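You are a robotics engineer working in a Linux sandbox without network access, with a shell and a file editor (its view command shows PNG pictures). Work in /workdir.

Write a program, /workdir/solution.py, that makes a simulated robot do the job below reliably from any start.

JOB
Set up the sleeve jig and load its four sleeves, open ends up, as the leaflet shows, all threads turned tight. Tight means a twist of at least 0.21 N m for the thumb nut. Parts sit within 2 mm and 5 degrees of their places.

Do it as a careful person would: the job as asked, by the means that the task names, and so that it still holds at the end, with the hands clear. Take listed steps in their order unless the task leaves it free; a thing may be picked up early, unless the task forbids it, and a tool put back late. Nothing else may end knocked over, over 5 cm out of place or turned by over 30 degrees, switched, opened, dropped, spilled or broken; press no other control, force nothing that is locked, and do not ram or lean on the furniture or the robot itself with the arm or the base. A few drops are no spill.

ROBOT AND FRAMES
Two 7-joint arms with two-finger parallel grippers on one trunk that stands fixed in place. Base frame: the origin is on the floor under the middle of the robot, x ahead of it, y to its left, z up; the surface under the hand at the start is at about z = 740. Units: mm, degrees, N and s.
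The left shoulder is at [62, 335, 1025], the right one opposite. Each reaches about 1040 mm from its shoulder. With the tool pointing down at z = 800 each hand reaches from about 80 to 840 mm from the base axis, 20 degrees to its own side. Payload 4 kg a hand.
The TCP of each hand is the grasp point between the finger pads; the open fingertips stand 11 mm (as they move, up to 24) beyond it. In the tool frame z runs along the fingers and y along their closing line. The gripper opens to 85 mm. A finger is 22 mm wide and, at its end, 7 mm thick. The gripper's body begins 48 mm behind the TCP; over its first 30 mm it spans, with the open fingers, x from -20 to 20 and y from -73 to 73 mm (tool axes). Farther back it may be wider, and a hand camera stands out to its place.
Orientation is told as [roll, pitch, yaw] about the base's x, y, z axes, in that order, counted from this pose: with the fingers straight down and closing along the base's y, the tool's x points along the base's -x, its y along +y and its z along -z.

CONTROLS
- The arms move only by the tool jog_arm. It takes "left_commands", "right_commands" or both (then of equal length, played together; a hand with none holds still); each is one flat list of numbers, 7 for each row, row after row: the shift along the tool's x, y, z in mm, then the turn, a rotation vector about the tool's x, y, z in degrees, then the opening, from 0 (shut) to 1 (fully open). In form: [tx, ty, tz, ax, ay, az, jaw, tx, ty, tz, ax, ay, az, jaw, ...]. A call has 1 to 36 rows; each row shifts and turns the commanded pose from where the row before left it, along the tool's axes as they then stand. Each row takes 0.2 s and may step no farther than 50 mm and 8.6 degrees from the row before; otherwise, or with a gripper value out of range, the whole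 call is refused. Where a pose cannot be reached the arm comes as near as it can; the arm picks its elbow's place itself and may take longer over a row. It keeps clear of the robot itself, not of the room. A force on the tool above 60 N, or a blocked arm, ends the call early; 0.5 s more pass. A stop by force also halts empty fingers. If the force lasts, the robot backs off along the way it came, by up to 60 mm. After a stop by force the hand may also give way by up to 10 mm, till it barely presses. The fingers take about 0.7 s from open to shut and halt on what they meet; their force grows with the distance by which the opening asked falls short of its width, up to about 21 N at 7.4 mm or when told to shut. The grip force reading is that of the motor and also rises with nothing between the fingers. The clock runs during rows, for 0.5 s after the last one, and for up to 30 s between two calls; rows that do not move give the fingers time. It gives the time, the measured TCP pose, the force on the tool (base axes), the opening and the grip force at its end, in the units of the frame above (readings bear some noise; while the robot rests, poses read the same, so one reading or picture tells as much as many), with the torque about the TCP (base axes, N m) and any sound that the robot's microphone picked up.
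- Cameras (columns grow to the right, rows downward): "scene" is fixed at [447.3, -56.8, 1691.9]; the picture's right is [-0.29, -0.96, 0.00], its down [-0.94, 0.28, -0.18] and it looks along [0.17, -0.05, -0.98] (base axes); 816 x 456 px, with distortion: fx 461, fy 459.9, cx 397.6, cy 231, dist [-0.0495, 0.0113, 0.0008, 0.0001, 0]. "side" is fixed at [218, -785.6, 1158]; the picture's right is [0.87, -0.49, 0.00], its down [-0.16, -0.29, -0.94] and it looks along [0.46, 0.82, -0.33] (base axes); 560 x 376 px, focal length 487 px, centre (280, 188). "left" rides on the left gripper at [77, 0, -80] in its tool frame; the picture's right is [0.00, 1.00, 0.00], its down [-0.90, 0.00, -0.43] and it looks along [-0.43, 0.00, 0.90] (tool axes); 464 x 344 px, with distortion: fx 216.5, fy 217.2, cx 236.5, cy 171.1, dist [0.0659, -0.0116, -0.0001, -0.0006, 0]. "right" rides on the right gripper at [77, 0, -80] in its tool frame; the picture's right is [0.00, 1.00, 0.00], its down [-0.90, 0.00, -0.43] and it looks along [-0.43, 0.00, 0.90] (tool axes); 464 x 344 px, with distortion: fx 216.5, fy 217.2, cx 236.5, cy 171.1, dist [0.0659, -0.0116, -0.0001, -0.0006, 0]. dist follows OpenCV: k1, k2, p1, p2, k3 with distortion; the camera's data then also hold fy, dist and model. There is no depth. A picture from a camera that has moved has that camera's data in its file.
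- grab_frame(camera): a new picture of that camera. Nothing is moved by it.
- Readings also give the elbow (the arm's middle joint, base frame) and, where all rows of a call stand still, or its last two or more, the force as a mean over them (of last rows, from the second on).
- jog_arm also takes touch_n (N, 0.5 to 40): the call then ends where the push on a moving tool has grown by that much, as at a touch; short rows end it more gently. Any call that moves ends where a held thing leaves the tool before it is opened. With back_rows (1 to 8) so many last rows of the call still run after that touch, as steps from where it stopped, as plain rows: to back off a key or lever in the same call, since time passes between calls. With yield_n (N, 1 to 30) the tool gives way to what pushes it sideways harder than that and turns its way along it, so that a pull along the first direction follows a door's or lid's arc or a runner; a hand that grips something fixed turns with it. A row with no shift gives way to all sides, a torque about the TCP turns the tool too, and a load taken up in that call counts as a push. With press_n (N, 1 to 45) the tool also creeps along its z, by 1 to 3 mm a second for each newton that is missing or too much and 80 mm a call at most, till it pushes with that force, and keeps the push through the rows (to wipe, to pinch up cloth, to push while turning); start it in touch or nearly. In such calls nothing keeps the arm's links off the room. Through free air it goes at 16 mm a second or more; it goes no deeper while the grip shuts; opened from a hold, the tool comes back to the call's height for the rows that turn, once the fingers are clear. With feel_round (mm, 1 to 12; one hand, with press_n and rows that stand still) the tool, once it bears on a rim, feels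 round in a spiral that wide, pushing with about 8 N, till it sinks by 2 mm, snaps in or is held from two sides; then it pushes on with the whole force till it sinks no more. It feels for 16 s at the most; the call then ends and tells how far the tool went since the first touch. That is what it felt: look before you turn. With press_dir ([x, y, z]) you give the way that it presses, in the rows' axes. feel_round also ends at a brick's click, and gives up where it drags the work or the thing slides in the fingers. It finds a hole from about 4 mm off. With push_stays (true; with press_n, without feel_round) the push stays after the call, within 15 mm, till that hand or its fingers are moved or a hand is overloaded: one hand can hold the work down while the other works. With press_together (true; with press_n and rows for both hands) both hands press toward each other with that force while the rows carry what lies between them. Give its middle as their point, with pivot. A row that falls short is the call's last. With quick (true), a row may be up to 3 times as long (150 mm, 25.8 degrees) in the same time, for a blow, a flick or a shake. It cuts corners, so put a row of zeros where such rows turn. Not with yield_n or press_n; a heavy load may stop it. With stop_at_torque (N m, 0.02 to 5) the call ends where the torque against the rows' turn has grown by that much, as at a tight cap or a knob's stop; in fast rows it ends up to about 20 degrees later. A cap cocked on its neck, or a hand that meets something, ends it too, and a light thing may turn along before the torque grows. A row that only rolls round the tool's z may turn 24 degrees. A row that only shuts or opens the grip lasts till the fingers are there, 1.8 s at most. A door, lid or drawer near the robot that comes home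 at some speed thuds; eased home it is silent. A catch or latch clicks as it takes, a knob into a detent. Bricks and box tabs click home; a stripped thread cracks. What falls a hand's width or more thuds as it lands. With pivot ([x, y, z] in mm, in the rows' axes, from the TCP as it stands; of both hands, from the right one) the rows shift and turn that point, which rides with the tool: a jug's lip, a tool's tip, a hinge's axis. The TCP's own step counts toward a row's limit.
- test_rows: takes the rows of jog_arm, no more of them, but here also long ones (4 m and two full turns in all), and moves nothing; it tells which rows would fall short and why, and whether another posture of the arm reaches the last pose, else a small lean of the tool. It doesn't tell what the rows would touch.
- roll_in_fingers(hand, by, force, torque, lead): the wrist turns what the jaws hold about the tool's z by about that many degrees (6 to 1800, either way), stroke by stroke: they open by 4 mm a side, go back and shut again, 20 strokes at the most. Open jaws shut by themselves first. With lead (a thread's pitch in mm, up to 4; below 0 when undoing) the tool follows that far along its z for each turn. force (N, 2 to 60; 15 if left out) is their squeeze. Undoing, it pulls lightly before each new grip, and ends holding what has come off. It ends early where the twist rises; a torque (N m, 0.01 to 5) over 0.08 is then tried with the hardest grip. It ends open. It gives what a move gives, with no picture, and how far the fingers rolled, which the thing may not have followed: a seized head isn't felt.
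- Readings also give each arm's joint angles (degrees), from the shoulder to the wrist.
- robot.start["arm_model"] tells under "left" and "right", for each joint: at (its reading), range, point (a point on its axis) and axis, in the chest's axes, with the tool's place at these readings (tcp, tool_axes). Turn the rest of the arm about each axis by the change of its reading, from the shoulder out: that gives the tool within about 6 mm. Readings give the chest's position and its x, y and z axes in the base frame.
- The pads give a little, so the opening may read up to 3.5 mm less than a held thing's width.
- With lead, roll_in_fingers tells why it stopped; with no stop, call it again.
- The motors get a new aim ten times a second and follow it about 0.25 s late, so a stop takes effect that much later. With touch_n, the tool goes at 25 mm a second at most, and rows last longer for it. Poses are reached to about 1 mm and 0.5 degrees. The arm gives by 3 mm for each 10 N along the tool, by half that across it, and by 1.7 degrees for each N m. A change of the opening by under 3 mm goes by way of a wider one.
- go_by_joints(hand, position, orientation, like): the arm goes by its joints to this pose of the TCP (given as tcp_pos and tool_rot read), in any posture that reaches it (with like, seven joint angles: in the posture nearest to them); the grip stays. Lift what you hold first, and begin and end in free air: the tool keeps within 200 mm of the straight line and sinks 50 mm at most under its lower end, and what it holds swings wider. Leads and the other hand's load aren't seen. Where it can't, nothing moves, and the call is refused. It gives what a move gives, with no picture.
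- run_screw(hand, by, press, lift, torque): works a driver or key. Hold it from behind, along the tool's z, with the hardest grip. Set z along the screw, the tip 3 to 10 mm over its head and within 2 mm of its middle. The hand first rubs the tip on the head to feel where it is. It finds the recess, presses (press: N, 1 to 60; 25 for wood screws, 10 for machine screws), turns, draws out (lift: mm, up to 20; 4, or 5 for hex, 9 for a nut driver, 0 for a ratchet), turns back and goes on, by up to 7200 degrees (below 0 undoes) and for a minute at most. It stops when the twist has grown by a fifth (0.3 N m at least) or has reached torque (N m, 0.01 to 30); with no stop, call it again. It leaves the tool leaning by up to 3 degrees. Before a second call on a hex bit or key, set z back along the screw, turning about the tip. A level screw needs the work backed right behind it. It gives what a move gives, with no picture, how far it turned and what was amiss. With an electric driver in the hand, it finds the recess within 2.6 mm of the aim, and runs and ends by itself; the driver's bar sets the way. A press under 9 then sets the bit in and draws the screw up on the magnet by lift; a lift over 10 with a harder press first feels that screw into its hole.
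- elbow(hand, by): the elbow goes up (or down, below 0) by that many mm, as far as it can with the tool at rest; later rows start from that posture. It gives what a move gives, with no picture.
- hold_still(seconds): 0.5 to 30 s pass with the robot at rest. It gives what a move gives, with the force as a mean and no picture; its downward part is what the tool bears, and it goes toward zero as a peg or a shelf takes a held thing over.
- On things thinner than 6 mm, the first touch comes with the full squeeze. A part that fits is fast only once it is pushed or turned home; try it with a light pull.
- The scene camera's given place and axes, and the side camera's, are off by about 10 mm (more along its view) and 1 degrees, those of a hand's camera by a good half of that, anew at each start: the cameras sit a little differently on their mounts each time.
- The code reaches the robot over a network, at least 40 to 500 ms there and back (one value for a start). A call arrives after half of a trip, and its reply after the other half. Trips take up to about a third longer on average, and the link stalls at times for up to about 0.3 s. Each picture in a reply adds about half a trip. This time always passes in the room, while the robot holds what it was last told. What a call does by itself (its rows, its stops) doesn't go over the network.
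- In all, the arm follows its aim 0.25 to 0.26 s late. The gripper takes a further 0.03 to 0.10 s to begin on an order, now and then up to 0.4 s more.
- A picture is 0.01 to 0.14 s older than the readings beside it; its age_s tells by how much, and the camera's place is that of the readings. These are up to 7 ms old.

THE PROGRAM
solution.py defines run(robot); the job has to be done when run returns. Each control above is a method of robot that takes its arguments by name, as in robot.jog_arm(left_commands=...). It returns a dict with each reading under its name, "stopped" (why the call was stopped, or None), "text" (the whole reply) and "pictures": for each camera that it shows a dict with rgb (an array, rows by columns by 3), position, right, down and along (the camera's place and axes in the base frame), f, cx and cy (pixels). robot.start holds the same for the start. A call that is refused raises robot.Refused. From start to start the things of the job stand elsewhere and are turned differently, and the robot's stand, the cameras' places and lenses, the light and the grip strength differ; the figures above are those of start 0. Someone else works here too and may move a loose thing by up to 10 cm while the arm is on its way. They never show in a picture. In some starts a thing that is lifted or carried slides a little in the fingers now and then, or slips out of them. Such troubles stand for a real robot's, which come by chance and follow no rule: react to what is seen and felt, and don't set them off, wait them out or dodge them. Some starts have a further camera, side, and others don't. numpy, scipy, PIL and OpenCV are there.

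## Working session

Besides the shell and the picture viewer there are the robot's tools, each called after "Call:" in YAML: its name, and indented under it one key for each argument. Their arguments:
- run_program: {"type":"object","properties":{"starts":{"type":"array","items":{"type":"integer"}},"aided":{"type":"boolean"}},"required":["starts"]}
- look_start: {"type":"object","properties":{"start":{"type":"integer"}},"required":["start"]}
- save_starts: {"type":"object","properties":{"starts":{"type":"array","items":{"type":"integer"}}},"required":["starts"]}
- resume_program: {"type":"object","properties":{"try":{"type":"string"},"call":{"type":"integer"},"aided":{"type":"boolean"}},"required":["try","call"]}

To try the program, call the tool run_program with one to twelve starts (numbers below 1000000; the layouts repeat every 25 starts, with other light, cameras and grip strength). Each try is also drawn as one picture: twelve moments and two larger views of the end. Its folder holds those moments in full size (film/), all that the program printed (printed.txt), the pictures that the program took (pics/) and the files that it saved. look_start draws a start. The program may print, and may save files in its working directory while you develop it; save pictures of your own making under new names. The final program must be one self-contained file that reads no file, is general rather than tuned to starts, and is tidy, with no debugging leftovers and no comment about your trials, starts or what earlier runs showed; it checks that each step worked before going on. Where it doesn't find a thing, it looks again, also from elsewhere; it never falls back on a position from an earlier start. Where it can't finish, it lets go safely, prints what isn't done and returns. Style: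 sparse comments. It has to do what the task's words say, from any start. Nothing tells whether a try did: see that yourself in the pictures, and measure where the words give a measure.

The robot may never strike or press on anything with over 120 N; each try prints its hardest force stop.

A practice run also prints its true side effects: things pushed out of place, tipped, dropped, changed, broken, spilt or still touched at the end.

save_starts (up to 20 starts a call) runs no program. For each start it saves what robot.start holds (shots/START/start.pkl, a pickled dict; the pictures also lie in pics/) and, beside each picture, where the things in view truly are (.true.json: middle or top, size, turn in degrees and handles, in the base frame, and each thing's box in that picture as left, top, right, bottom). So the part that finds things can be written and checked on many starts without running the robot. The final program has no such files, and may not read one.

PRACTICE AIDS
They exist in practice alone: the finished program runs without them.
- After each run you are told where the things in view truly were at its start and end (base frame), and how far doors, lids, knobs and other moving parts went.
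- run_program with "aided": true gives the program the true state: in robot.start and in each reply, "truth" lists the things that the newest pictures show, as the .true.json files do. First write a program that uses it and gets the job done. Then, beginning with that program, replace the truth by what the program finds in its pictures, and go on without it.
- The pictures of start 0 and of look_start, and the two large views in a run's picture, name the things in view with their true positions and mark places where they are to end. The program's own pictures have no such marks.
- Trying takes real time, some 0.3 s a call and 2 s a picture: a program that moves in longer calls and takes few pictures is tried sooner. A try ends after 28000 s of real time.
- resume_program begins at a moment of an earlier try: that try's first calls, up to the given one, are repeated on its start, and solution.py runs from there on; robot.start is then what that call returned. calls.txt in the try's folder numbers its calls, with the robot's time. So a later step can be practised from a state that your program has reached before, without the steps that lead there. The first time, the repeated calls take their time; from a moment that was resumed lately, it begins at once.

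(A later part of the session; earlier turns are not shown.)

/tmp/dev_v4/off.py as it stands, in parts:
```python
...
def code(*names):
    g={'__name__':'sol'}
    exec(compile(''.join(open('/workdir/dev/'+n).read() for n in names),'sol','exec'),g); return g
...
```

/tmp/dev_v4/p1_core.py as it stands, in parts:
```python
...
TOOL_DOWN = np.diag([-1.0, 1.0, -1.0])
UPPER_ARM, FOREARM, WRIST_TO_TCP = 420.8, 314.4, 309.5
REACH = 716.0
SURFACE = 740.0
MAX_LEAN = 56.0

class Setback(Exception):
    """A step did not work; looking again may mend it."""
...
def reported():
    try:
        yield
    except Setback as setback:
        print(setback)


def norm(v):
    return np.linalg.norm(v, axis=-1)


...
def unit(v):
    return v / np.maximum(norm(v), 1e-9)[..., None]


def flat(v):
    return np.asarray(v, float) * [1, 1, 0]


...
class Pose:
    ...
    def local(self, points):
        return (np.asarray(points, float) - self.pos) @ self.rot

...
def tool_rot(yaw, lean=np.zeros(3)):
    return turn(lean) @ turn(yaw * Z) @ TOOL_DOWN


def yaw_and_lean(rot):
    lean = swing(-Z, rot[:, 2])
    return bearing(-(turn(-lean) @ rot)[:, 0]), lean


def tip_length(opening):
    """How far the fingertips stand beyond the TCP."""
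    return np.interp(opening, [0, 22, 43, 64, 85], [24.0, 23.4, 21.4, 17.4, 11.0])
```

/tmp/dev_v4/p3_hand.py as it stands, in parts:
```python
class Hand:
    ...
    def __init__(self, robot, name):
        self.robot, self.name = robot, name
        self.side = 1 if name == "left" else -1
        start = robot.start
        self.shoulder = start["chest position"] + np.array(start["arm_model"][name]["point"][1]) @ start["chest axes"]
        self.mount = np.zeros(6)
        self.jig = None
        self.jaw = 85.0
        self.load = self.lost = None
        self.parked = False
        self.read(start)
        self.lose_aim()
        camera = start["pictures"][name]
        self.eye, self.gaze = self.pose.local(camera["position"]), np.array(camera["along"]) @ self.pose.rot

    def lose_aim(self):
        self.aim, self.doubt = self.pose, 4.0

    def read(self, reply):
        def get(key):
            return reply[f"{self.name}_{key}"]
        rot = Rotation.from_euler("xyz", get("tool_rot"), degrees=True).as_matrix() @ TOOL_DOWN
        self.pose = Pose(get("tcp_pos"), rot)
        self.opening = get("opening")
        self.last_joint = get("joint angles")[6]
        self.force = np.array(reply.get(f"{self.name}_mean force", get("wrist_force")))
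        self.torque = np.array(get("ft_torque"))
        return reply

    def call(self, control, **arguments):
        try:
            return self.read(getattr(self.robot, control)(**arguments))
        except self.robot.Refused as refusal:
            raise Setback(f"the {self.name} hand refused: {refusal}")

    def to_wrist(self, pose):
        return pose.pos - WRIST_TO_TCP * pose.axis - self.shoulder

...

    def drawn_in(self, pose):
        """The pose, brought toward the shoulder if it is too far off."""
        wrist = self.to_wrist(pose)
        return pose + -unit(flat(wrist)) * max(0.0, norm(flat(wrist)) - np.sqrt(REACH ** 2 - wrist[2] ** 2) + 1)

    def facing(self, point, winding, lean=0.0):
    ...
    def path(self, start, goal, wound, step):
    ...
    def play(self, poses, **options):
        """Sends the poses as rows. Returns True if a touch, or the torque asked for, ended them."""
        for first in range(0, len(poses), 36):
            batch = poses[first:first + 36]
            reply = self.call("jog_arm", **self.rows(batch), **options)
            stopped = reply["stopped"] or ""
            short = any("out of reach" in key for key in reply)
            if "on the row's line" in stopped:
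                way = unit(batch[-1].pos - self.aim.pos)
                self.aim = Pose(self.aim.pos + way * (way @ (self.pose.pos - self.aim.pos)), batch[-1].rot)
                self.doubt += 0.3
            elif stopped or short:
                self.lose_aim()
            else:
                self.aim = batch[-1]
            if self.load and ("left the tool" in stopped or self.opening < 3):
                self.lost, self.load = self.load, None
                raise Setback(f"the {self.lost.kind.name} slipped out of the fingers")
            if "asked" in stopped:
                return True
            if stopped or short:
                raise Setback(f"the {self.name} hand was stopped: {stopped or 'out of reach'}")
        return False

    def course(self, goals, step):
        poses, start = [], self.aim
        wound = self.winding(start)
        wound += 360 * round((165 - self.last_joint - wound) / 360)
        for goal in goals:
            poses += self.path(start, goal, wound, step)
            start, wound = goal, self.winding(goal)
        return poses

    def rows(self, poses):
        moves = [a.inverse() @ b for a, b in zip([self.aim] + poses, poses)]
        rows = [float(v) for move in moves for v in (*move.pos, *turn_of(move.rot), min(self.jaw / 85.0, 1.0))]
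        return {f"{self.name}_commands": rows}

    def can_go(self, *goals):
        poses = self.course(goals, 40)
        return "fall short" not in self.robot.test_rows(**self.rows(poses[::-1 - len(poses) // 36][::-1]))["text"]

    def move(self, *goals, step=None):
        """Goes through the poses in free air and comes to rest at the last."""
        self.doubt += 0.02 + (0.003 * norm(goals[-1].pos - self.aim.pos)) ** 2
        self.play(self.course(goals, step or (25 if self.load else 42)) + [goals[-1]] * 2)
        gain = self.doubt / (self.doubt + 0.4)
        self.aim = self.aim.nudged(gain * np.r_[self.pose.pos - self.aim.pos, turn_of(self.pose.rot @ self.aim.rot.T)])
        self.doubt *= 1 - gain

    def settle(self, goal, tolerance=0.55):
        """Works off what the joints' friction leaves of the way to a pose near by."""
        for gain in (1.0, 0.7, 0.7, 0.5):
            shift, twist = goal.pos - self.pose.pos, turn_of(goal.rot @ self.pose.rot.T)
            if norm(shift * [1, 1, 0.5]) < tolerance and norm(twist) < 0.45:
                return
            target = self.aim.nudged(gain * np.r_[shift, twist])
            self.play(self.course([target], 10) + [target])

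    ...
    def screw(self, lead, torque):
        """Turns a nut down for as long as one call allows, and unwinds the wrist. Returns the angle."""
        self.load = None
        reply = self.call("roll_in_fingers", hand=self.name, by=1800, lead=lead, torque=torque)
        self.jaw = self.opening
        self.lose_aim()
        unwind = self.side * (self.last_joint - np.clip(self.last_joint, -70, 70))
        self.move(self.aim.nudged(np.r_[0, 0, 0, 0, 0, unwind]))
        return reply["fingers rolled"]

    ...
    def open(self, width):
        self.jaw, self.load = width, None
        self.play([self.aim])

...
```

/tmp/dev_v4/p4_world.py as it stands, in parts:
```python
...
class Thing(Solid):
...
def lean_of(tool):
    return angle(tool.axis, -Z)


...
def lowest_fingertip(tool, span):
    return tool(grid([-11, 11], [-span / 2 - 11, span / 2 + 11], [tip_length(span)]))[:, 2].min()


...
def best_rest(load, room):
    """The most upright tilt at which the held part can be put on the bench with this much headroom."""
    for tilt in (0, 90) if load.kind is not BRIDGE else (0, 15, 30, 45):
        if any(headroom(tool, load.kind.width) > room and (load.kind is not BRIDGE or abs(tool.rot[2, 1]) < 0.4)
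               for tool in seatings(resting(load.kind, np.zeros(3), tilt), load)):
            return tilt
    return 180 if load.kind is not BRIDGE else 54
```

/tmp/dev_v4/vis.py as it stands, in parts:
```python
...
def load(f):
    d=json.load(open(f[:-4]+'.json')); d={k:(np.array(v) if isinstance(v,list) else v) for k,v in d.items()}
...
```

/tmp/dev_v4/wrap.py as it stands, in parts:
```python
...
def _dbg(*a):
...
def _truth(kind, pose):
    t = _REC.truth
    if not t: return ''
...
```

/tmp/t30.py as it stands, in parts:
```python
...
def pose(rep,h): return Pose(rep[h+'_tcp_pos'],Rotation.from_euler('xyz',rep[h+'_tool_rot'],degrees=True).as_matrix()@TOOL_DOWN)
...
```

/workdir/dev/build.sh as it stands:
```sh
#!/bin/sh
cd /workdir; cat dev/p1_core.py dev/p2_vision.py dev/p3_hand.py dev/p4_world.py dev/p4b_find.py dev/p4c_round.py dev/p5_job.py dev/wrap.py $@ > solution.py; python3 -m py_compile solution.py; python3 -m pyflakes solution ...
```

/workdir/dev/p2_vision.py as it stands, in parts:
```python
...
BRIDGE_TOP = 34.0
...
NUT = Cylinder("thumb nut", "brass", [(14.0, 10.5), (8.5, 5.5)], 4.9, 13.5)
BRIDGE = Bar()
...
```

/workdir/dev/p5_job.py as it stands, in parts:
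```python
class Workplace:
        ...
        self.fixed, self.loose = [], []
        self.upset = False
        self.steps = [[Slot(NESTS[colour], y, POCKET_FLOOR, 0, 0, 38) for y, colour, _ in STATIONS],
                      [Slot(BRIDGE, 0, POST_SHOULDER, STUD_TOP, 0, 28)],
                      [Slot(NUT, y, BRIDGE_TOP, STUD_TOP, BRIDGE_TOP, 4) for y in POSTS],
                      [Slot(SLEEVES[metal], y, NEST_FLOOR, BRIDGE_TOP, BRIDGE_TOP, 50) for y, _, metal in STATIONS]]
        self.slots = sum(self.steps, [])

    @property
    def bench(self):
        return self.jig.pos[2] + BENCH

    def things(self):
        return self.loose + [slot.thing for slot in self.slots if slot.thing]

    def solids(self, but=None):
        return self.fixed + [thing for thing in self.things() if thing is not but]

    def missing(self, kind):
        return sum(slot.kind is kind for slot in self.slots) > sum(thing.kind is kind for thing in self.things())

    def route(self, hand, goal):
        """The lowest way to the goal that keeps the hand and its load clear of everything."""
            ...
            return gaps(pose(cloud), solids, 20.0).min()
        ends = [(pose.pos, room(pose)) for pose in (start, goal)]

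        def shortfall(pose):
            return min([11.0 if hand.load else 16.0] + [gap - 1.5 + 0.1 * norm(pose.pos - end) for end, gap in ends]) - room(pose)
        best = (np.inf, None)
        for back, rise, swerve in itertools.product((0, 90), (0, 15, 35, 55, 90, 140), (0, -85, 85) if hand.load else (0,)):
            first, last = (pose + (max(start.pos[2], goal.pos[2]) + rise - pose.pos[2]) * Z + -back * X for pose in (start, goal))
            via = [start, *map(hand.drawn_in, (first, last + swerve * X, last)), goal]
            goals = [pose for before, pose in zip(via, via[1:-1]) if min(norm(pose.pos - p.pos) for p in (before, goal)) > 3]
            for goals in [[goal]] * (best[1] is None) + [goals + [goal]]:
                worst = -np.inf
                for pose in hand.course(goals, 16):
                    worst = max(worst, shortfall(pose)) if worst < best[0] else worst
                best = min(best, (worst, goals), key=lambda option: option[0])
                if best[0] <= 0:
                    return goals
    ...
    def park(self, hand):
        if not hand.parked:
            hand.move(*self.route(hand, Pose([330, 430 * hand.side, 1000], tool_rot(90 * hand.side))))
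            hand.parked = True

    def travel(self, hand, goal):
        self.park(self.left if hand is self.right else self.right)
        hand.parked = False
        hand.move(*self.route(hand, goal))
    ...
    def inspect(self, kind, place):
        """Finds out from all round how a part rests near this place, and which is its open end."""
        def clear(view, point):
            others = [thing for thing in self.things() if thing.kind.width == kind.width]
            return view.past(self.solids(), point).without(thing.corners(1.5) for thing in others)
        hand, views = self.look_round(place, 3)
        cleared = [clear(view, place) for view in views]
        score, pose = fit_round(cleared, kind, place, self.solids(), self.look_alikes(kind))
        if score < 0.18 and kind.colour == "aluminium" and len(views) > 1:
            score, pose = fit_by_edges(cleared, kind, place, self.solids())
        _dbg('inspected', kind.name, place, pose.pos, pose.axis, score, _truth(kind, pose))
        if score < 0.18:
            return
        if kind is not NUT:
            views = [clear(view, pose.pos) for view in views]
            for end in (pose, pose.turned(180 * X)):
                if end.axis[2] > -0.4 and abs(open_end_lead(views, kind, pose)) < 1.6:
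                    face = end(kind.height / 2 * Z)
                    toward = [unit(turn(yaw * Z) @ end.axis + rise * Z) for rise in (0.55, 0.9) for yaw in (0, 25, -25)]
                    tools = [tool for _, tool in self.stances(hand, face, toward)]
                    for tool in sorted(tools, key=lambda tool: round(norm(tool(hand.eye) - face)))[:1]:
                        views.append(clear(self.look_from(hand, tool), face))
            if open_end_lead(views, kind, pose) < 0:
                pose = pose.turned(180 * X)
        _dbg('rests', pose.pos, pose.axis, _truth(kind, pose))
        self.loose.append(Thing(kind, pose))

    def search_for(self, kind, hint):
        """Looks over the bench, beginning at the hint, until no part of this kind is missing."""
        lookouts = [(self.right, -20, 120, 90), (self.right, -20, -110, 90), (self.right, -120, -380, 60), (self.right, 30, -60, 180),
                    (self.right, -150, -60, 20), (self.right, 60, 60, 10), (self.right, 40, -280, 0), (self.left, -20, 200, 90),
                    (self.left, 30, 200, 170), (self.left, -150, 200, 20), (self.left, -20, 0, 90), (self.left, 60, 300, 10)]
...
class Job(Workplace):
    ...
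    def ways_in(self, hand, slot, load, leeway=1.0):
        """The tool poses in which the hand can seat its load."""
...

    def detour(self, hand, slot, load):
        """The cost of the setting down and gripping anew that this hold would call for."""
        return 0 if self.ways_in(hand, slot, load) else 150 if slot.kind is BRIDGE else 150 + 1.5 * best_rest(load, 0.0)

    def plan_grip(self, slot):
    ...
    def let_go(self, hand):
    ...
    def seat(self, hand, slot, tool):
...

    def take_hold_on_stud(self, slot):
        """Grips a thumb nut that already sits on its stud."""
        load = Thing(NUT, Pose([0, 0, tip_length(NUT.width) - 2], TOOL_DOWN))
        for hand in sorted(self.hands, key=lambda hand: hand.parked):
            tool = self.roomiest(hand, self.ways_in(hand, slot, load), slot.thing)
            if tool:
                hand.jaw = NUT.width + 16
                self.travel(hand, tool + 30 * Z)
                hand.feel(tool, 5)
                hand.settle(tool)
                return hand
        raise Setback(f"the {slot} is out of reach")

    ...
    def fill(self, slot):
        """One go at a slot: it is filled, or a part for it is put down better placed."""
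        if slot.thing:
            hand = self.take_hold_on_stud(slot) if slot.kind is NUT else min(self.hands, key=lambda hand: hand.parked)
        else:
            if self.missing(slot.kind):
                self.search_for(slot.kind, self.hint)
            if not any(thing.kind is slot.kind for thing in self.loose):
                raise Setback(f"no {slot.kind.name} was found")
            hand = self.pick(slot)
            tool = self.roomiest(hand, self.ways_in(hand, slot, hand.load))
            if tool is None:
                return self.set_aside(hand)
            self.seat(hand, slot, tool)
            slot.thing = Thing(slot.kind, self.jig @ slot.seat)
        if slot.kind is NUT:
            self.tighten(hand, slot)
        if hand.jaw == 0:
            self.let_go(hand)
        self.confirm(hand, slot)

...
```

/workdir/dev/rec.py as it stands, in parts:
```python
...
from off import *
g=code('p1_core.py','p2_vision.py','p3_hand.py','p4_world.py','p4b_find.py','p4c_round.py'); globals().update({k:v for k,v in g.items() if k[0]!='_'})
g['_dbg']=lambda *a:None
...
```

```bash
cd /workdir; grep -n -A44 -m1 -- '----- thumb nut' runs/014_start40/printed.txt | cut -c1-200; tail -12 runs/014_start40/printed.txt | cut -c1-200; tail -5 runs/014_start40/calls.log | cut -c1-400
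```

```text
55:[136 246] ----- thumb nut 128 mm left of the middle
56-[136 246] grip plan left [657.5 126.8 765.6] 45.0 [ 0. -0.  0.] (28.0, 46) -23.31 slant 0.0
57-[139 256] examined thumb nut [657.  127.7 748.3] [-0. -0.  1.] 0.75 1.0 truth-est [ 2.   0.3 -0.3] tilt 0 yaw -91.0
58-[147 268] kept 0.64 slid 0.71 [ 0.1  0.8 -1.1] [ 0.1  2.3 -0. ] 1.55
59-[147 268] held thumb nut [-0.5  0.4 -0.4] [ 0.   0.2 -0. ] truth-est [ 0.6  0.8 -1.3] tilt 0 yaw -46.0 jig [-0.2  0.1 -0. ] -0.08 0.96
60-[151 273] gap 7.13 [-0.4 -0.5  0.1]
61-[155 344] rolled 840.0 [605.   58.2 847.4] False [-4.  0.  5.]
62-[159 412] rolled 770.0 [605.2  58.1 844.3] False [ 5. -5. -1.]
63-[163 444] rolled 192.0 [605.3  58.7 843.9] True [ -7. -10. -13.]
64-[166 447] seated? thumb nut 128 mm left of the middle [ 0.2  0.  -1.3] 0.67 1.0 open 1.0 truth-est [ 1.2 -0.1  1.3] tilt 0 yaw -139.0
65-[166 447] ----- thumb nut 128 mm right of the middle
66-[166 447] grip plan right [466.9  -6.4 765.6] -30.0 [ 0.  0. -0.] (28.0, 46) 16.52 slant 0.0
67-[169 457] examined thumb nut [467.8  -6.3 748.2] [ 0. -0.  1.] 0.72 1.0 truth-est [ 0.2  0.3 -0.2] tilt 0 yaw 127.0
68-thumb nut 128 mm right of the middle: the thumb nut slipped out of the fingers
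69-[177 471] ----- thumb nut 128 mm right of the middle
70-[185 489] inspected thumb nut [ 422.3 -199.8  747.8] [ 421.8 -200.1  748.3] [-0. -0. -1.] 0.5 truth-est [ 0.2  0.1 -0.3] tilt 180 yaw -175.0
71-[185 489] rests [ 421.8 -200.1  748.3] [-0. -0. -1.] truth-est [ 0.2  0.1 -0.3] tilt 180 yaw -175.0
72-[185 489] grip plan right [ 421.8 -211.   766.1] 90.0 [42.  0. -0.] (28.0, 46) 413.5 slant 138.0
73-[187 498] examined thumb nut [ 421.6 -199.5  748.3] [-0.  0. -1.] 0.65 0.48 truth-est [ 0.4 -0.5 -0.3] tilt 180 yaw -175.0
74-[195 507] kept 0.68 slid 0.85 [ 0.6  0.3 -0.3] [-0.1  4.6  0.1] 2.74
75-[195 507] set aside 90 [440.2 -14.  740.3] 159.74 [-16.6 -45.    0. ]
76-[199 519] ----- thumb nut 128 mm right of the middle
77-[199 519] grip plan right [444.4 -15.5 768.1] 160.0 [ 0.  0. -0.] (28.0, 46) 280.58 slant 90.0
78-[201 523] examined thumb nut [439.2 -14.9 754.3] [ 0.9 -0.4  0. ] 0.76 0.8 truth-est [ 0.8 -0.1 -0.3] tilt 90 yaw -111.0
79-[208 532] kept 0.61 slid 0.59 [-0.   0.  -0.1] [-0.  -1.1  0.1] 0.8
80-[208 532] set aside 90 [440.2 -14.  740.3] 159.88 [-0. -0.  0.]
81-[212 540] ----- thumb nut 128 mm right of the middle
82-[212 540] grip plan right [444.4 -15.5 768.1] 160.0 [-0. -0.  0.] (28.0, 46) 279.17 slant 90.0
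83-[214 543] examined thumb nut [439.9 -10.2 754.3] [ 0.9 -0.3  0. ] 0.65 0.82 truth-est [ 1.1  0.2 -0.3] tilt 90 yaw -110.0
84-[221 551] kept 0.6 slid 0.6 [0.1 0.  0.1] [0. 0. 0.] 0.0
85-[221 551] set aside 90 [440.2 -14.  740.3] 159.89 [-0.1 -0.4  0. ]
86-[225 559] ----- thumb nut 128 mm right of the middle
87-[225 559] grip plan right [444.4 -15.5 768.1] 160.0 [ 0.  0. -0.] (28.0, 46) 279.17 slant 90.0
88-[227 562] examined thumb nut [441.9 -15.5 754.3] [ 0.9 -0.4  0. ] 0.77 0.82 truth-est [ 1.1  0.5 -0.3] tilt 90 yaw -110.0
89-[235 571] kept 0.6 slid 0.6 [-0.1  0.  -0.1] [0. 0. 0.] 0.0
90-[235 571] set aside 90 [440.2 -14.  740.3] 159.91 [-0.1 -0.3  0. ]
91-[239 579] ----- thumb nut 128 mm right of the middle
92-[239 579] grip plan right [444.4 -15.5 768.1] 160.0 [-0. -0.  0.] (28.0, 46) 279.17 slant 90.0
93-[241 582] examined thumb nut [439.3 -14.4 754.3] [ 0.9 -0.3  0. ] 0.71 0.83 truth-est [ 0.7  0.4 -0.3] tilt 90 yaw -110.0
94-[249 591] kept 0.57 slid 0.59 [ 0.1  0.  -0.1] [ 0.  -1.2 -0. ] 0.87
95-[249 591] set aside 90 [440.2 -14.  740.3] 159.93 [-0.1 -0.2  0. ]
96-[253 599] ----- thumb nut 128 mm right of the middle
97-[253 599] grip plan right [444.4 -15.5 768.1] 160.0 [-0. -0.  0.] (28.0, 46) 279.16 slant 90.0
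98-[255 602] examined thumb nut [440.6 -14.8 754.3] [ 0.9 -0.3  0. ] 0.65 0.8 truth-est [ 0.4 -0.2 -0.3] tilt 90 yaw -110.0
99-[262 610] kept 0.59 slid 0.57 [ 0.3  0.  -1. ] [ 0.  -1.6 -0. ] 0.92
[308 681] examined thumb nut [439.  -15.3 754.3] [ 0.9 -0.3  0. ] 0.69 0.82 truth-est [ 1.   0.3 -0.3] tilt 90 yaw -110.0
[315 690] kept 0.6 slid 0.6 [-0. -0. -0.] [0. 0. 0.] 0.0
[315 690] set aside 90 [440.2 -14.  740.3] 159.9 [-0.1 -0.3  0. ]
[319 698] ----- thumb nut 128 mm right of the middle
[319 698] grip plan right [444.4 -15.5 768.1] 160.0 [-0. -0.  0.] (28.0, 46) 279.17 slant 90.0
[321 701] examined thumb nut [439.8 -15.8 754.3] [ 0.9 -0.3  0. ] 0.7 0.82 truth-est [ 1.2 -0.2 -0.3] tilt 90 yaw -110.0
[328 710] kept 0.56 slid 0.59 [ 0.2 -0.1 -0.1] [ 0. -2. -0.] 1.07
[328 710] set aside 90 [440.2 -14.  740.3] 159.94 [-0.  -0.1  0. ]
This step could not be finished.
the right hand was stopped: out of reach
Not done: thumb nut 128 mm right of the middle; aluminium sleeve 74 mm left of the middle; copper sleeve 30 mm left of the middle; aluminium sleeve 30 mm right of the middle; copper sleeve 74 mm right
real time 1039 cpu 93
329 712.3 r jog_  [444.6 -15.4 792.2] [0.1 -0.1 159.9] F [-0.5 -0.6 -0.4] Tz 0.02 o 27.0 j7 86.4 
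330 714.9 r jog_ {'touch_n': 2.5} [444.7 -16.7 768.9] [0.0 0.4 159.9] F [0.0 -0.9 -0.5] Tz 0.01 o 27.0 j7 84.9 {'stopped': 'stopped in row 10 (right hand): the force on the tool changed by as much as was asked; the commanded pose now '}
331 715.9 r jog_  [444.8 -16.7 768.9] [0.0 0.4 159.8] F [0.1 0.5 0.3] Tz -0.03 o 35.7 j7 84.9 
332 717.9 r jog_  [443.0 -14.8 824.8] [0.0 0.4 159.8] F [0.2 0.4 -0.7] Tz -0.04 o 35.7 j7 87.6 
333 721.6 r jog_  [343.6 -380.7 978.3] [-0.1 0.0 -103.5] F [-0.3 -0.3 -0.3] Tz 0.0 o 35.7 j7 175.6 {'right hand out of reach, approached as far as the arm can': 'row 14 (row 14: joint 6, 7 at its end (1 is at the shoulder); short by 23.0 mm and 5.0 degrees)'}
```

```bash
cd /workdir; cat > /tmp/t58.py <<'E'
import sys,pickle,glob,numpy as np
np.set_printoptions(precision=0,suppress=True,linewidth=200)
run=sys.argv[1]; a,b=int(sys.argv[2]),int(sys.argv[3]); h=sys.argv[4]
log=pickle.load(open(f'/workdir/runs/{run}/log.pkl','rb'))
for n in range(a,min(b,len(log))):
    name,k,r=log[n]
    if h+'_tcp_pos' in r and (h+'_commands' in k or k.get('hand')==h): print(n,name[:4],np.array(r[h+'_tcp_pos']),np.array(r[h+'_tool_rot']),np.array(r[h+'_joint angles']),np.array(r[h+'_elbow']),[x[:80] for x in r if 'reach' in x])
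E
python3 /tmp/t58.py 014_start40 166 212 right; python3 /tmp/t58.py 014_start40 330 335 right; grep -l "out of reach" runs/01[0-4]*/calls.log; grep -h "out of reach" runs/01[0-4]*/calls.log | cut -c1-330; python3 - <<'E'
import pickle
s=pickle.load(open('/workdir/shots/0/start.pkl','rb')); print(s['arm_model']['right']['range'],s['arm_model']['left']['range'])
E
```

```text
168 jog_ [466.  -6. 828.] [ -0.   0. -30.] [ 11.  53. -50.  87.  44.  62.  78.] [ 389. -271. 1283.] []
170 jog_ [468.  -8. 798.] [  0.   0. -30.] [ 12.  55. -48.  89.  46.  57.  76.] [ 396. -266. 1272.] []
171 jog_ [469.  -7. 766.] [ -0.   0. -30.] [ 13.  58. -46.  89.  48.  55.  76.] [ 407. -255. 1255.] []
172 jog_ [468.  -6. 766.] [  0.   0. -30.] [ 13.  57. -46.  90.  48.  54.  75.] [ 407. -256. 1256.] []
173 jog_ [468.  -6. 766.] [  0.   0. -30.] [ 13.  57. -46.  90.  48.  54.  75.] [ 407. -256. 1256.] []
174 jog_ [468.  -6. 807.] [  0.   0. -30.] [ 12.  54. -48.  88.  45.  58.  77.] [ 392. -269. 1279.] []
175 jog_ [ 573. -152.  869.] [  0.  -0. -75.] [ -3.  48. -42.  80.  34.  64.  61.] [ 367. -352. 1308.] []
176 jog_ [ 571. -149.  868.] [  0.   0. -75.] [ -3.  48. -42.  80.  33.  64.  61.] [ 371. -350. 1309.] []
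177 jog_ [ 571. -149.  919.] [  0.   0. -75.] [ -3.  44. -43.  76.  31.  71.  63.] [ 352. -357. 1328.] []
178 jog_ [520. -80. 974.] [ -0.   0. -90.] [  6.  38. -41.  75.  25.  76.  43.] [ 317. -308. 1358.] []
180 jog_ [ 424. -202.  793.] [ -0. -22. -30.] [ 13.  37. -30. 129.  81.  39.  39.] [ 307. -276. 1363.] []
182 jog_ [ 421. -198.  794.] [  -0.  -22. -180.] [  3.  47. -19.  95.   7.  61. -24.] [ 364. -318. 1314.] []
184 jog_ [ 423. -198.  794.] [  0. -22.  90.] [ -9.  36. -15. 122. -33.  25. -63.] [ 304. -374. 1368.] []
186 jog_ [ 421. -255.  815.] [  0. -42.  90.] [-39.  45. -27. 118. -34.  39. -42.] [ 286. -524. 1321.] []
188 jog_ [ 421. -231.  790.] [  0. -42.  90.] [-37.  50. -28. 120. -37.  33. -40.] [ 312. -525. 1299.] []
189 jog_ [ 421. -209.  765.] [  0. -42.  90.] [-35.  54. -30. 120. -40.  26. -38.] [ 332. -529. 1276.] []
190 jog_ [ 422. -211.  766.] [  0. -42.  90.] [-35.  54. -30. 120. -40.  27. -38.] [ 329. -531. 1280.] []
191 jog_ [ 422. -211.  767.] [  0. -42.  90.] [-35.  54. -30. 120. -40.  27. -38.] [ 332. -529. 1276.] []
192 jog_ [ 421. -212.  808.] [  0. -42.  90.] [-35.  47. -30. 121. -39.  33. -42.] [ 307. -506. 1316.] []
194 jog_ [ 421. -212.  822.] [  0. -42.  90.] [-35.  44. -29. 120. -39.  35. -44.] [ 298. -500. 1326.] []
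196 jog_ [423.  -8. 787.] [ -0.  48. 160.] [  62.   52.  -11.  110. -101.  -59.   22.] [ 221.  -43. 1288.] []
197 jog_ [424.  -6. 764.] [ -0.  48. 160.] [  63.   55.  -10.  109. -100.  -58.   19.] [ 223.  -28. 1268.] []
198 jog_ [424.  -6. 764.] [ -0.  48. 160.] [  63.   55.  -10.  109. -100.  -58.   19.] [ 223.  -28. 1268.] []
199 jog_ [403.   1. 813.] [ -0.  48. 160.] [  64.   48.  -13.  110. -106.  -61.   25.] [ 204.  -50. 1308.] []
200 jog_ [444. -15. 833.] [ -0.   0. 160.] [  15.   46.  -42.   93. -144.  -55.   91.] [ 353. -261. 1321.] []
202 jog_ [443. -16. 800.] [  0.   0. 159.] [  16.   49.  -40.   94. -142.  -51.   89.] [ 365. -248. 1304.] []
203 jog_ [443. -16. 768.] [  0.   0. 159.] [  17.   52.  -37.   95. -140.  -47.   88.] [ 373. -239. 1290.] []
204 jog_ [443. -17. 768.] [  0.   0. 159.] [  17.   52.  -37.   95. -140.  -47.   88.] [ 373. -239. 1290.] []
205 jog_ [444. -16. 808.] [  0.   0. 159.] [  16.   48.  -40.   94. -143.  -52.   90.] [ 363. -251. 1307.] []
207 jog_ [444. -17. 823.] [  0.  -0. 159.] [  15.   47.  -41.   93. -144.  -54.   90.] [ 356. -261. 1314.] []
209 jog_ [445. -17. 789.] [  0.   0. 160.] [  16.   50.  -39.   94. -141.  -50.   89.] [ 367. -251. 1300.] []
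210 jog_ [443. -15. 768.] [  0.   0. 160.] [  18.   52.  -37.   95. -140.  -47.   88.] [ 378. -238. 1291.] []
211 jog_ [443. -15. 768.] [  0.   0. 160.] [  18.   52.  -37.   95. -140.  -47.   88.] [ 378. -238. 1291.] []
330 jog_ [445. -17. 769.] [  0.   0. 160.] [  15.   53.  -40.   95. -136.  -49.   85.] [ 383. -246. 1282.] []
331 jog_ [445. -17. 769.] [  0.   0. 160.] [  15.   53.  -40.   95. -136.  -49.   85.] [ 383. -246. 1282.] []
332 jog_ [443. -15. 825.] [  0.   0. 160.] [  13.   48.  -45.   93. -140.  -56.   88.] [ 362. -265. 1307.] []
333 jog_ [ 344. -381.  978.] [  -0.    0. -104.] [ -51.   75. -132.  117. -126. -118.  176.] [ 302. -650. 1139.] ['right hand out of reach, approached as far as the arm can']
runs/014_start27/calls.log
runs/014_start40/calls.log
runs/014_start48/calls.log
255 801.6 r jog_  [174.8 -474.4 857.1] [-5.1 -19.1 46.3] F [0.1 0.0 -1.1] Tz -0.03 o 85.2 j7 -114.7 {'right hand out of reach, approached as far as the arm can': 'row 4 (row 4: joint 4 at its end (1 is at the shoulder); short by 18.0 mm and 4.0 degrees)'}
333 721.6 r jog_  [343.6 -380.7 978.3] [-0.1 0.0 -103.5] F [-0.3 -0.3 -0.3] Tz 0.0 o 35.7 j7 175.6 {'right hand out of reach, approached as far as the arm can': 'row 14 (row 14: joint 6, 7 at its end (1 is at the shoulder); short by 23.0 mm and 5.0 degrees)'}
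506 1385.5 l jog_  [465.4 37.4 975.8] [-0.1 0.2 52.4] F [-0.7 0.1 -0.1] Tz -0.05 o 85.2 j7 47.9 {'left hand out of reach, approached as far as the arm can': 'row 6 (row 6: joint 1 at its end (1 is at the shoulder); short by 22.0 mm and 6.0 degrees)'}
547 1500.3 l jog_  [465.3 36.7 975.3] [0.0 0.3 52.5] F [0.0 0.2 0.9] Tz 0.0 o 85.2 j7 47.8 {'left hand out of reach, approached as far as the arm can': 'row 6 (row 6: joint 1 at its end (1 is at the shoulder); short by 22.0 mm and 6.0 degrees)'}
588 1614.4 l jog_  [465.4 37.7 975.2] [-0.2 -0.3 52.6] F [0.1 0.5 -0.3] Tz -0.01 o 85.2 j7 48.4 {'left hand out of reach, approached as far as the arm can': 'row 6 (row 6: joint 1 at its end (1 is at the shoulder); short by 23.0 mm and 7.0 degrees)'}
629 1729.3 l jog_  [466.1 35.7 975.0] [-0.1 0.3 53.6] F [-0.5 0.5 0.1] Tz 0.02 o 85.2 j7 48.2 {'left hand out of reach, approached as far as the arm can': 'row 6 (row 6: joint 1 at its end (1 is at the shoulder); short by 19.0 mm and 5.0 degrees)'}
[[-175.0, 175.0], [-126.0, 126.0], [-175.0, 175.0], [2.0, 145.0], [-175.0, 175.0], [-117.0, 117.0], [-175.0, 175.0]] [[-175.0, 175.0], [-126.0, 126.0], [-175.0, 175.0], [2.0, 145.0], [-175.0, 175.0], [-117.0, 117.0], [-175.0, 175.0]]
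```

```bash
cd /workdir; cat > /tmp/t59.py <<'E'
import sys,pickle,glob,numpy as np
np.set_printoptions(precision=0,suppress=True,linewidth=200)
mx={'left':[],'right':[]}
for run in sorted(glob.glob('/workdir/runs/01[0-4]*')):
    log=pickle.load(open(f'{run}/log.pkl','rb')); out=[]
    for h,s in (('left',1),('right',-1)):
        J=np.array([r[h+'_joint angles'] for _,_,r in log if h+'_tcp_pos' in r]); P=np.array([r[h+'_tcp_pos'] for _,_,r in log if h+'_tcp_pos' in r])
        k=np.linalg.norm(P-[330,430*s,1000],axis=1)<5
        out.append(f"{h[0]} {J.min(0)} {J.max(0)} park {J[k][0] if k.any() else ''} {J[k][-1] if k.any() else ''}")
    print(run[-11:],out[0]); print(' '*11,out[1])
E
python3 /tmp/t59.py | cut -c1-190
```

```text
/010_start5 l [-36.   0. -39.  18.  -7.  18. -16.] [ 48.  76.   8. 116.  47.  97. 146.] park [-13.   0.   8. 116.  -0.  64. 111.] [-28.   0.  -8. 115.  -0.  64. 111.]
            r [ -89.    1.  -73.   34.  -32.   16. -167.] [ 41.  73.  38. 129. 113.  91. 120.] park [-89.   6. -73. 114.   7.  64. 103.] [-27.   1.  -7. 115.   0.  65. 110.]
/010_start8 l [ -41.    1.  -51.   28.  -28.   21. -143.] [ 93.  74.  33. 115.  66.  96. 147.] park [-40.   1. -20. 115.   1.  64. 110.] [-41.   1. -21. 115.   1.  65. 110.]
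            r [-60.   2. -45.  28.  -7.  -1. -14.] [ 39.  73.   8. 119.  96.  97. 143.] park [-60.   3. -40. 114.   2.  64. 109.] [-60.   2. -40. 114.   2.  64. 109.]
011_start16 l [-24.  -0. -43.  23. -28.  12. -86.] [ 92.  85.  27. 116.  65.  95. 165.] park [-24.   0.  -3. 115.  -0.  64. 111.] [-20.   0.   0. 115.  -0.  64. 111.]
            r [-94.   2. -97.  26. -10.   3. -98.] [ 32.  68.  -5. 114.  84. 102. 143.] park [-64.   2. -44. 114.   2.  65. 109.] [-92.  27. -97. 114.  28.  72.  75.]
011_start33 l [-61.   2. -63.  22.   1.  25. -31.] [ 33.  73. -21. 114.  58.  96. 141.] park [-57.   2. -37. 114.   1.  65. 110.] [-60.   3. -41. 113.   2.  65. 109.]
            r [ -62.   -0.  -49.   29.  -17.   -1. -120.] [ 92.  73.  34. 120.  99.  99. 141.] park [-62.   3. -43. 114.   2.  64. 108.] [  9.  -0.  29. 116.   0.  64. 111.]
012_start41 l [ -94.    0.  -86.   29.  -55.   13. -136.] [ 73.  75.  32. 135.  74.  96. 154.] park [-46.   2. -26. 114.   1.  65. 110.] [-20.   0.   1. 116.   0.  64. 111.]
            r [ -54.    1.  -64.   27.  -60.    2. -124.] [ 97.  85.  54. 144.  87.  98. 168.] park [-44.   1. -24. 114.   1.  65. 110.] [-54.   2. -34. 114.   1.  65. 110.]
012_start58 l [-59.   1. -47.  28.   0.  18. -20.] [ 39.  73.  -1. 115.  47.  98. 163.] park [-26.   1.  -5. 115.   0.  64. 111.] [-58.   3. -39. 114.   2.  64. 109.]
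            r [ -90.    2.  -99.   26.  -50.   -1. -124.] [ 43.  90.  16. 140. 100. 104. 176.] park [-70.   3. -51. 114.   2.  64. 108.] [-90.  31. -99. 113.  32.  75.  70.]
013_start31 l [-35.   0. -42.  29.  -7.  10. -15.] [ 37.  75.   6. 115.  47.  87. 162.] park [-21.   0.  -1. 115.  -0.  64. 111.] [-29.   1.  -9. 115.   0.  65. 111.]
            r [ -65.    1.  -51.   30.  -33.    3. -166.] [ 32.  76.  40. 114.  88.  97. 144.] park [-65.   2. -46. 114.   2.  65. 109.] [-26.   1.  -6. 114.   0.  65. 111.]
013_start43 l [-77.   1. -58.  30.  -5.  16. -25.] [ 38.  78.  -8. 114.  51.  89. 156.] park [-38.   1. -18. 114.   0.  64. 110.] [-76.   4. -58. 114.   3.  64. 107.]
            r [ -82.    1.  -64.   42.  -38.   -6. -168.] [ 42.  68.  48. 127. 107.  91. 142.] park [-82.   4. -64. 114.   4.  65. 106.] [-22.   1.  -1. 115.  -0.  65. 111.]
013_start44 l [-78.   2. -60.  30.   1.  24. -30.] [ 32.  77. -20. 114.  55.  96. 142.] park [-54.   2. -34. 114.   1.  64. 110.] [-77.   3. -58. 114.   2.  65. 108.]
            r [ -72.    1.  -54.   27.  -35.   -1. -161.] [ 35.  76.  42. 119.  96.  98. 151.] park [-72.   4. -54. 114.   3.  64. 107.] [-31.   1. -10. 114.   0.  64. 110.]
013_start49 l [-38.   1. -54.  31.   0.   6. -48.] [ 39.  71.  -6. 115.  52.  88. 150.] park [-33.   1. -12. 114.   0.  65. 110.] [-38.   1. -18. 115.   1.  64. 110.]
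            r [ -58.    0.  -55.   37.  -39.  -14. -168.] [ 51.  70.  50. 133.  57.  88. 152.] park [-58.   2. -39. 114.   1.  65. 109.] [-16.   0.   5. 115.   0.  64. 110.]
014_start27 l [-29.   1. -42.  32.  -5.  14. -16.] [ 51.  70.   8. 115.  43.  87. 141.] park [-13.   1.   8. 115.   0.  65. 110.] [-28.   1.  -8. 115.   0.  64. 111.]
            r [-152.   11. -108.   34.  -42.  -14. -173.] [ 56.  78.  54. 145. 116. 111. 146.] park [-93.  24. -95. 114.  26.  71.  78.] [ -85.   42. -108.  114.   40.   83.   56.]
014_start28 l [-36.   0. -39.  35.  -5.  18. -17.] [ 42.  68.   4. 115.  40.  94. 145.] park [-17.   0.   3. 115.   0.  64. 110.] [-36.   1. -15. 115.   0.  64. 110.]
            r [ -82.    1.  -64.   25.  -35.   -1. -161.] [ 35.  78.  42. 119.  97.  98. 151.] park [-82.   5. -64. 114.   5.  64. 106.] [-27.   1.  -7. 115.   0.  64. 110.]
014_start32 l [-65.   2. -61.  24.   2.  15. -34.] [ 34.  77. -20. 114.  61.  87. 138.] park [-55.   2. -36. 114.   2.  65. 109.] [-64.   3. -44. 114.   2.  65. 109.]
            r [ -93.    1.  -92.   29.  -41.  -13. -170.] [ 51.  78.  53. 136. 114.  88. 142.] park [-93.  21. -92. 114.  22.  69.  83.] [-19.   1.   1. 115.   0.  64. 110.]
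014_start34 l [-44.   1. -49.  32.   0.  10. -23.] [ 37.  71.  -4. 115.  50.  88. 161.] park [-34.   1. -14. 115.   0.  64. 110.] [-28.   1.  -9. 115.   0.  64. 110.]
            r [ -62.    1.  -52.   27.  -37.   -5. -167.] [ 34.  75.  46. 125. 106.  95. 143.] park [-62.   2. -43. 114.   2.  64. 109.] [-22.   1.  -2. 114.  -0.  64. 111.]
014_start36 l [-91.   0. -82.  45.   0.  10. -41.] [ 25.  71. -14. 115.  79.  91. 163.] park [-91.   7. -75. 114.   8.  65. 102.] [-35.   0. -14. 115.   0.  65. 111.]
            r [-46.   1. -40.  29. -22.  -2. -97.] [ 42.  71.  22. 119.  62. 103. 141.] park [-41.   1. -21. 115.   0.  64. 110.] [-46.   2. -26. 114.   1.  64. 110.]
014_start37 l [-61.   1. -54.  33.   1.  13. -29.] [ 33.  74. -13. 114.  56.  88. 149.] park [-47.   1. -27. 114.   1.  64. 110.] [-60.   3. -40. 114.   2.  64. 109.]
            r [ -72.    0.  -53.   29.  -38.   -4. -170.] [ 45.  72.  47. 124. 103.  97. 144.] park [-72.   3. -53. 114.   3.  64. 108.] [-22.   0.  -1. 115.  -0.  64. 110.]
014_start38 l [-25.   0. -40.  27.  -6.  17. -16.] [ 48.  68.   6. 115.  48.  90. 142.] park [-15.   0.   6. 115.  -0.  64. 111.] [-25.   1.  -4. 115.   0.  64. 111.]
            r [ -44.    5.  -87.   30.   20. -118. -176.] [ 76.  82. 119. 131. 175.  90. 134.] park [ 76.   5. 104. 117. 175. -65. -60.] [ 46.  46. 119. 117. 141. -90.  -7.]
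014_start40 l [-45.   1. -48.  40.   0.   7. -20.] [ 41.  67.  -1. 115.  48.  90. 161.] park [-30.   1. -10. 115.   0.  64. 110.] [-34.   1. -14. 115.   0.  64. 110.]
            r [ -76.    3. -132.   29. -144. -118.  -63.] [ 64.  76.   7. 129.  99.  98. 176.] park [-74.   3. -56. 114.   3.  65. 108.] [-76.   3. -57. 113.   3.  65. 108.]
014_start42 l [-43.   1. -47.  30.   0.  14. -21.] [ 41.  72.  -3. 115.  47.  89. 161.] park [-29.   1.  -9. 115.   0.  64. 110.] [-25.   1.  -4. 115.   0.  64. 111.]
            r [ -75.    0.  -68.   26.  -50.   -8. -175.] [ 38.  77.  61. 127. 107.  92. 142.] park [-75.   3. -57. 114.   3.  64. 107.] [-14.   0.   6. 115.   0.  64. 110.]
014_start45 l [-31.   0. -41.  31.  -5.  13. -16.] [ 45.  70.   5. 116.  42.  88. 152.] park [-17.   0.   4. 116.  -0.  64. 111.] [-31.   1. -10. 114.   0.  65. 110.]
            r [-92.   1. -81.  43. -12.  -8. -71.] [ 30.  64.  16. 128. 108.  92. 143.] park [-92.  12. -81. 113.  12.  66.  96.] [-31.   1. -10. 115.   0.  64. 110.]
014_start46 l [-94.   1. -83.  27.   0.  10. -50.] [ 45.  72.  -1. 115.  50.  98. 144.] park [-23.   1.  -2. 115.   0.  65. 111.] [-94.  11. -83. 114.  12.  65.  97.]
            r [ -93.    0.  -87.   33.  -41.  -15. -169.] [ 50.  73.  53. 136. 110.  94. 158.] park [-91.   8. -76. 113.   9.  65. 101.] [-17.   0.   3. 115.   0.  65. 110.]
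014_start48 l [-93. -60. -96.  30. -23.   4. -76.] [176.  79. 131. 126.  73. 102. 160.] park [-68.   3. -49. 114.   3.  65. 108.] [100. -55.  60. 116.  46.  96.  42.]
            r [ -86.    3. -120.   30.  -23.   -6. -140.] [ 36.  76.   9. 128. 108. 112. 147.] park [-71.   3. -52. 114.   3.  64. 108.] [ -74.   59. -120.  114.   49.  100.   38.]
```

```bash
cd /workdir; cat > /tmp/sub.py <<'E'
def sub(f,a,b):
    f='/workdir/dev/'+f; s=open(f).read(); assert s.count(a)==1,(f,a,s.count(a)); open(f,'w').write(s.replace(a,b))
E
python3 - <<'E'
exec(open('/tmp/sub.py').read())
sub('p1_core.py','''REACH = 716.0
''','''REACH = 716.0
EASY_POSTURE = [-25.0, 1.0, -5.0, 115.0, 0.0, 64.0, 110.0]
''')
sub('p3_hand.py','''        self.parked = False
''','''        self.parked = self.fell_short = False
''')
sub('p3_hand.py','''        self.last_joint = get("joint angles")[6]
''','''        self.joints = np.array(get("joint angles"))
''')
sub('p3_hand.py','''    def to_wrist(self, pose):
''','''    @property
    def cramped(self):
        """Whether the arm has wound itself toward the ends of its joints, or its wrist has flipped over."""
        return self.fell_short or np.abs(self.joints[0:5:2]).max() > 125 or self.joints[5] < -25

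    def to_wrist(self, pose):
''')
sub('p3_hand.py','''    def drawn_in(self, pose):
        """The pose, brought toward the shoulder if it is too far off."""
        wrist = self.to_wrist(pose)
        return pose + -unit(flat(wrist)) * max(0.0, norm(flat(wrist)) - np.sqrt(REACH ** 2 - wrist[2] ** 2) + 1)
''','''    def within_reach(self, pose):
        """The pose, shifted if it is too far from the shoulder or too near it."""
        wrist = self.to_wrist(pose)
        near, far = np.sqrt(np.maximum(np.square([270, REACH - 1]) - wrist[2] ** 2, 0))
        return pose + (np.clip(norm(flat(wrist)), near, far) * unit(flat(wrist)) - flat(wrist))
''')
sub('p3_hand.py','''            short = any("out of reach" in key for key in reply)
''','''            short = any("out of reach" in key for key in reply)
            self.fell_short |= short
''')
sub('p3_hand.py','165 - self.last_joint - wound','165 - self.joints[6] - wound')
sub('p3_hand.py','(self.last_joint - np.clip(self.last_joint, -70, 70))','(self.joints[6] - np.clip(self.joints[6], -70, 70))')
sub('p3_hand.py','''    def can_go(self, *goals):
        poses = self.course(goals, 40)
        return "fall short" not in self.robot.test_rows(**self.rows(poses[::-1 - len(poses) // 36][::-1]))["text"]

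''','')
sub('p3_hand.py','''    def settle(self, goal, tolerance=0.55):
''','''    def untangle(self, goal):
        """Goes by the joints to an upright pose, in the arm's easy posture."""
        self.call("go_by_joints", hand=self.name, position=goal.pos.tolist(), orientation=[0, 0, float(yaw_and_lean(goal.rot)[0])],
                  like=EASY_POSTURE)
        self.fell_short = False
        self.lose_aim()

    def settle(self, goal, tolerance=0.55):
''')
s=open('/workdir/dev/p5_job.py').read().replace('drawn_in','within_reach'); open('/workdir/dev/p5_job.py','w').write(s)
sub('p5_job.py','''        if not hand.parked:
            hand.move(*self.route(hand, Pose([330, 430 * hand.side, 1000], tool_rot(90 * hand.side))))
            hand.parked = True

    def travel(self, hand, goal):
        self.park(self.left if hand is self.right else self.right)
''','''        rest = Pose([330, 430 * hand.side, 1000], tool_rot(90 * hand.side))
        if not hand.parked and not hand.cramped:
            with reported():
                hand.move(*self.route(hand, rest))
        if hand.cramped:
            with reported():
                hand.move(*self.route(hand, hand.within_reach(Pose(rest.pos, hand.aim.rot))))
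            if hand.pose.pos[2] > rest.pos[2] - 60:
                hand.untangle(rest)
        hand.parked = norm(hand.pose.pos - rest.pos) < 60
        if not hand.parked:
            raise Setback(f"the {hand.name} hand could not be drawn back")

    def travel(self, hand, goal):
        self.park(self.left if hand is self.right else self.right)
        if hand.cramped and not hand.load:
            self.park(hand)
''')
sub('p5_job.py','''        return 0 if self.ways_in(hand, slot, load) else 150 if slot.kind is BRIDGE else 150 + 1.5 * best_rest(load, 0.0)
''','''        if self.ways_in(hand, slot, load):
            return 0
        return 150 if slot.kind is BRIDGE else 150 + 1.2 * best_rest(load, -6.0) + 0.3 * best_rest(load, 0.0)
''')
sub('p5_job.py','''        _dbg('rests', pose.pos, pose.axis, _truth(kind, pose))
        self.loose.append(Thing(kind, pose))
''','''        _dbg('rests', pose.pos, pose.axis, _truth(kind, pose))
        for slot in self.slots:
            if kind is slot.kind is NUT and not slot.thing and norm((self.jig.local(pose.pos) - slot.seat.pos) * [1, 1, 0.4]) < 5:
                slot.thing = Thing(kind, pose)
                return
        self.loose.append(Thing(kind, pose))
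''')
sub('p5_job.py','''        load = Thing(NUT, Pose([0, 0, tip_length(NUT.width) - 2], TOOL_DOWN))
''','''        load = Thing(NUT, Pose([0, 0, tip_length(NUT.width) + 0.5], TOOL_DOWN))
''')
sub('p5_job.py','''        if slot.thing:
            hand = self.take_hold_on_stud(slot) if slot.kind is NUT else min(self.hands, key=lambda hand: hand.parked)
        else:
            if self.missing(slot.kind):
                self.search_for(slot.kind, self.hint)
            if not any''','''        if not slot.thing and self.missing(slot.kind):
            self.search_for(slot.kind, self.hint)
        if slot.thing:
            hand = self.take_hold_on_stud(slot) if slot.kind is NUT else min(self.hands, key=lambda hand: hand.parked)
        else:
            if not any''')
sub('p5_job.py','''            slot.thing = Thing(slot.kind, self.jig @ slot.seat)
        if slot.kind is NUT:
''','''            slot.thing = Thing(slot.kind, self.jig @ slot.seat)
            if slot.kind is NUT and not self.holds_square(hand):
                self.let_go(hand)
                hand = self.take_hold_on_stud(slot)
        if slot.kind is NUT:
''')
sub('p5_job.py','''    def take_hold_on_stud(self, slot):
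''','''    def holds_square(self, hand):
        """Whether the fingers hold a nut on its stud so that they can follow it all the way down."""
        return 6 < lowest_fingertip(hand.pose, hand.opening) - hand.jig.pos[2] - BRIDGE_TOP < 12 and lean_of(hand.pose) < 2

    def take_hold_on_stud(self, slot):
''')
E
grep -n "can_go\|last_joint" dev/*.py; grep -h -A1 "held thumb nut" runs/01[34]*/printed.txt | grep gap | head -50 | awk '{print $4}' | tr '\n' ' '
cat > /tmp/t60.py <<'E'
import sys,pickle,glob,numpy as np
sys.path.insert(0,'/workdir/dev')
from off import *
g=code('p1_core.py','p2_vision.py','p3_hand.py','p4_world.py'); globals().update({k:v for k,v in g.items() if k[0]!='_'})
for run in sorted(glob.glob('/workdir/runs/01[0-4]*')):
    log=pickle.load(open(f'{run}/log.pkl','rb')); out=[]
    for n,(name,k,r) in enumerate(log):
        if name=='roll_in_fingers' and 'touch_n' in log[n-1][1]:
            h=k['hand']; p=log[n-1][2]
            P=Pose(p[h+'_tcp_pos'],Rotation.from_euler('xyz',p[h+'_tool_rot'],degrees=True).as_matrix()@TOOL_DOWN)
            out.append(f"{h[0]} {lowest_fingertip(P,p[h+'_opening'])-819:.1f} lean {lean_of(P):.1f}")
    print(run[-11:],out)
E
python3 /tmp/t60.py
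```

```text
7.37 6.22 6.23 6.55 6.27 6.35 6.07 6.65 6.44 6.23 6.09 6.42 6.23 6.6 6.09 6.37 6.91 8.04 7.35 6.55 6.91 7.13 6.25 6.14 5.92 5.92 /010_start5 ['r 8.3 lean 0.7']
/010_start8 []
011_start16 []
011_start33 []
012_start41 []
012_start58 []
013_start31 ['l 8.7 lean 0.7', 'r 8.8 lean 2.0']
013_start43 ['r 9.4 lean 0.5', 'r 8.1 lean 0.8']
013_start44 ['r 9.2 lean 0.4', 'r 9.1 lean 1.0']
013_start49 ['r 8.4 lean 0.6', 'r 8.9 lean 0.6']
014_start27 ['r 8.4 lean 0.6', 'r 8.4 lean 0.5']
014_start28 ['r 9.8 lean 0.8', 'r 9.4 lean 0.7']
014_start32 ['r 8.2 lean 1.1', 'r 9.1 lean 0.5']
014_start34 ['l 9.3 lean 0.3', 'r 9.1 lean 0.5']
014_start36 ['l 9.2 lean 0.3', 'r 18.4 lean 4.4', 'r 18.5 lean 1.0']
014_start37 ['r 8.4 lean 0.3', 'r 7.6 lean 1.0']
014_start38 []
014_start40 ['l 9.0 lean 0.4']
014_start42 ['l 9.9 lean 0.4', 'r 9.0 lean 0.3']
014_start45 []
014_start46 ['r 8.9 lean 0.1', 'r 8.9 lean 0.7']
014_start48 []
```

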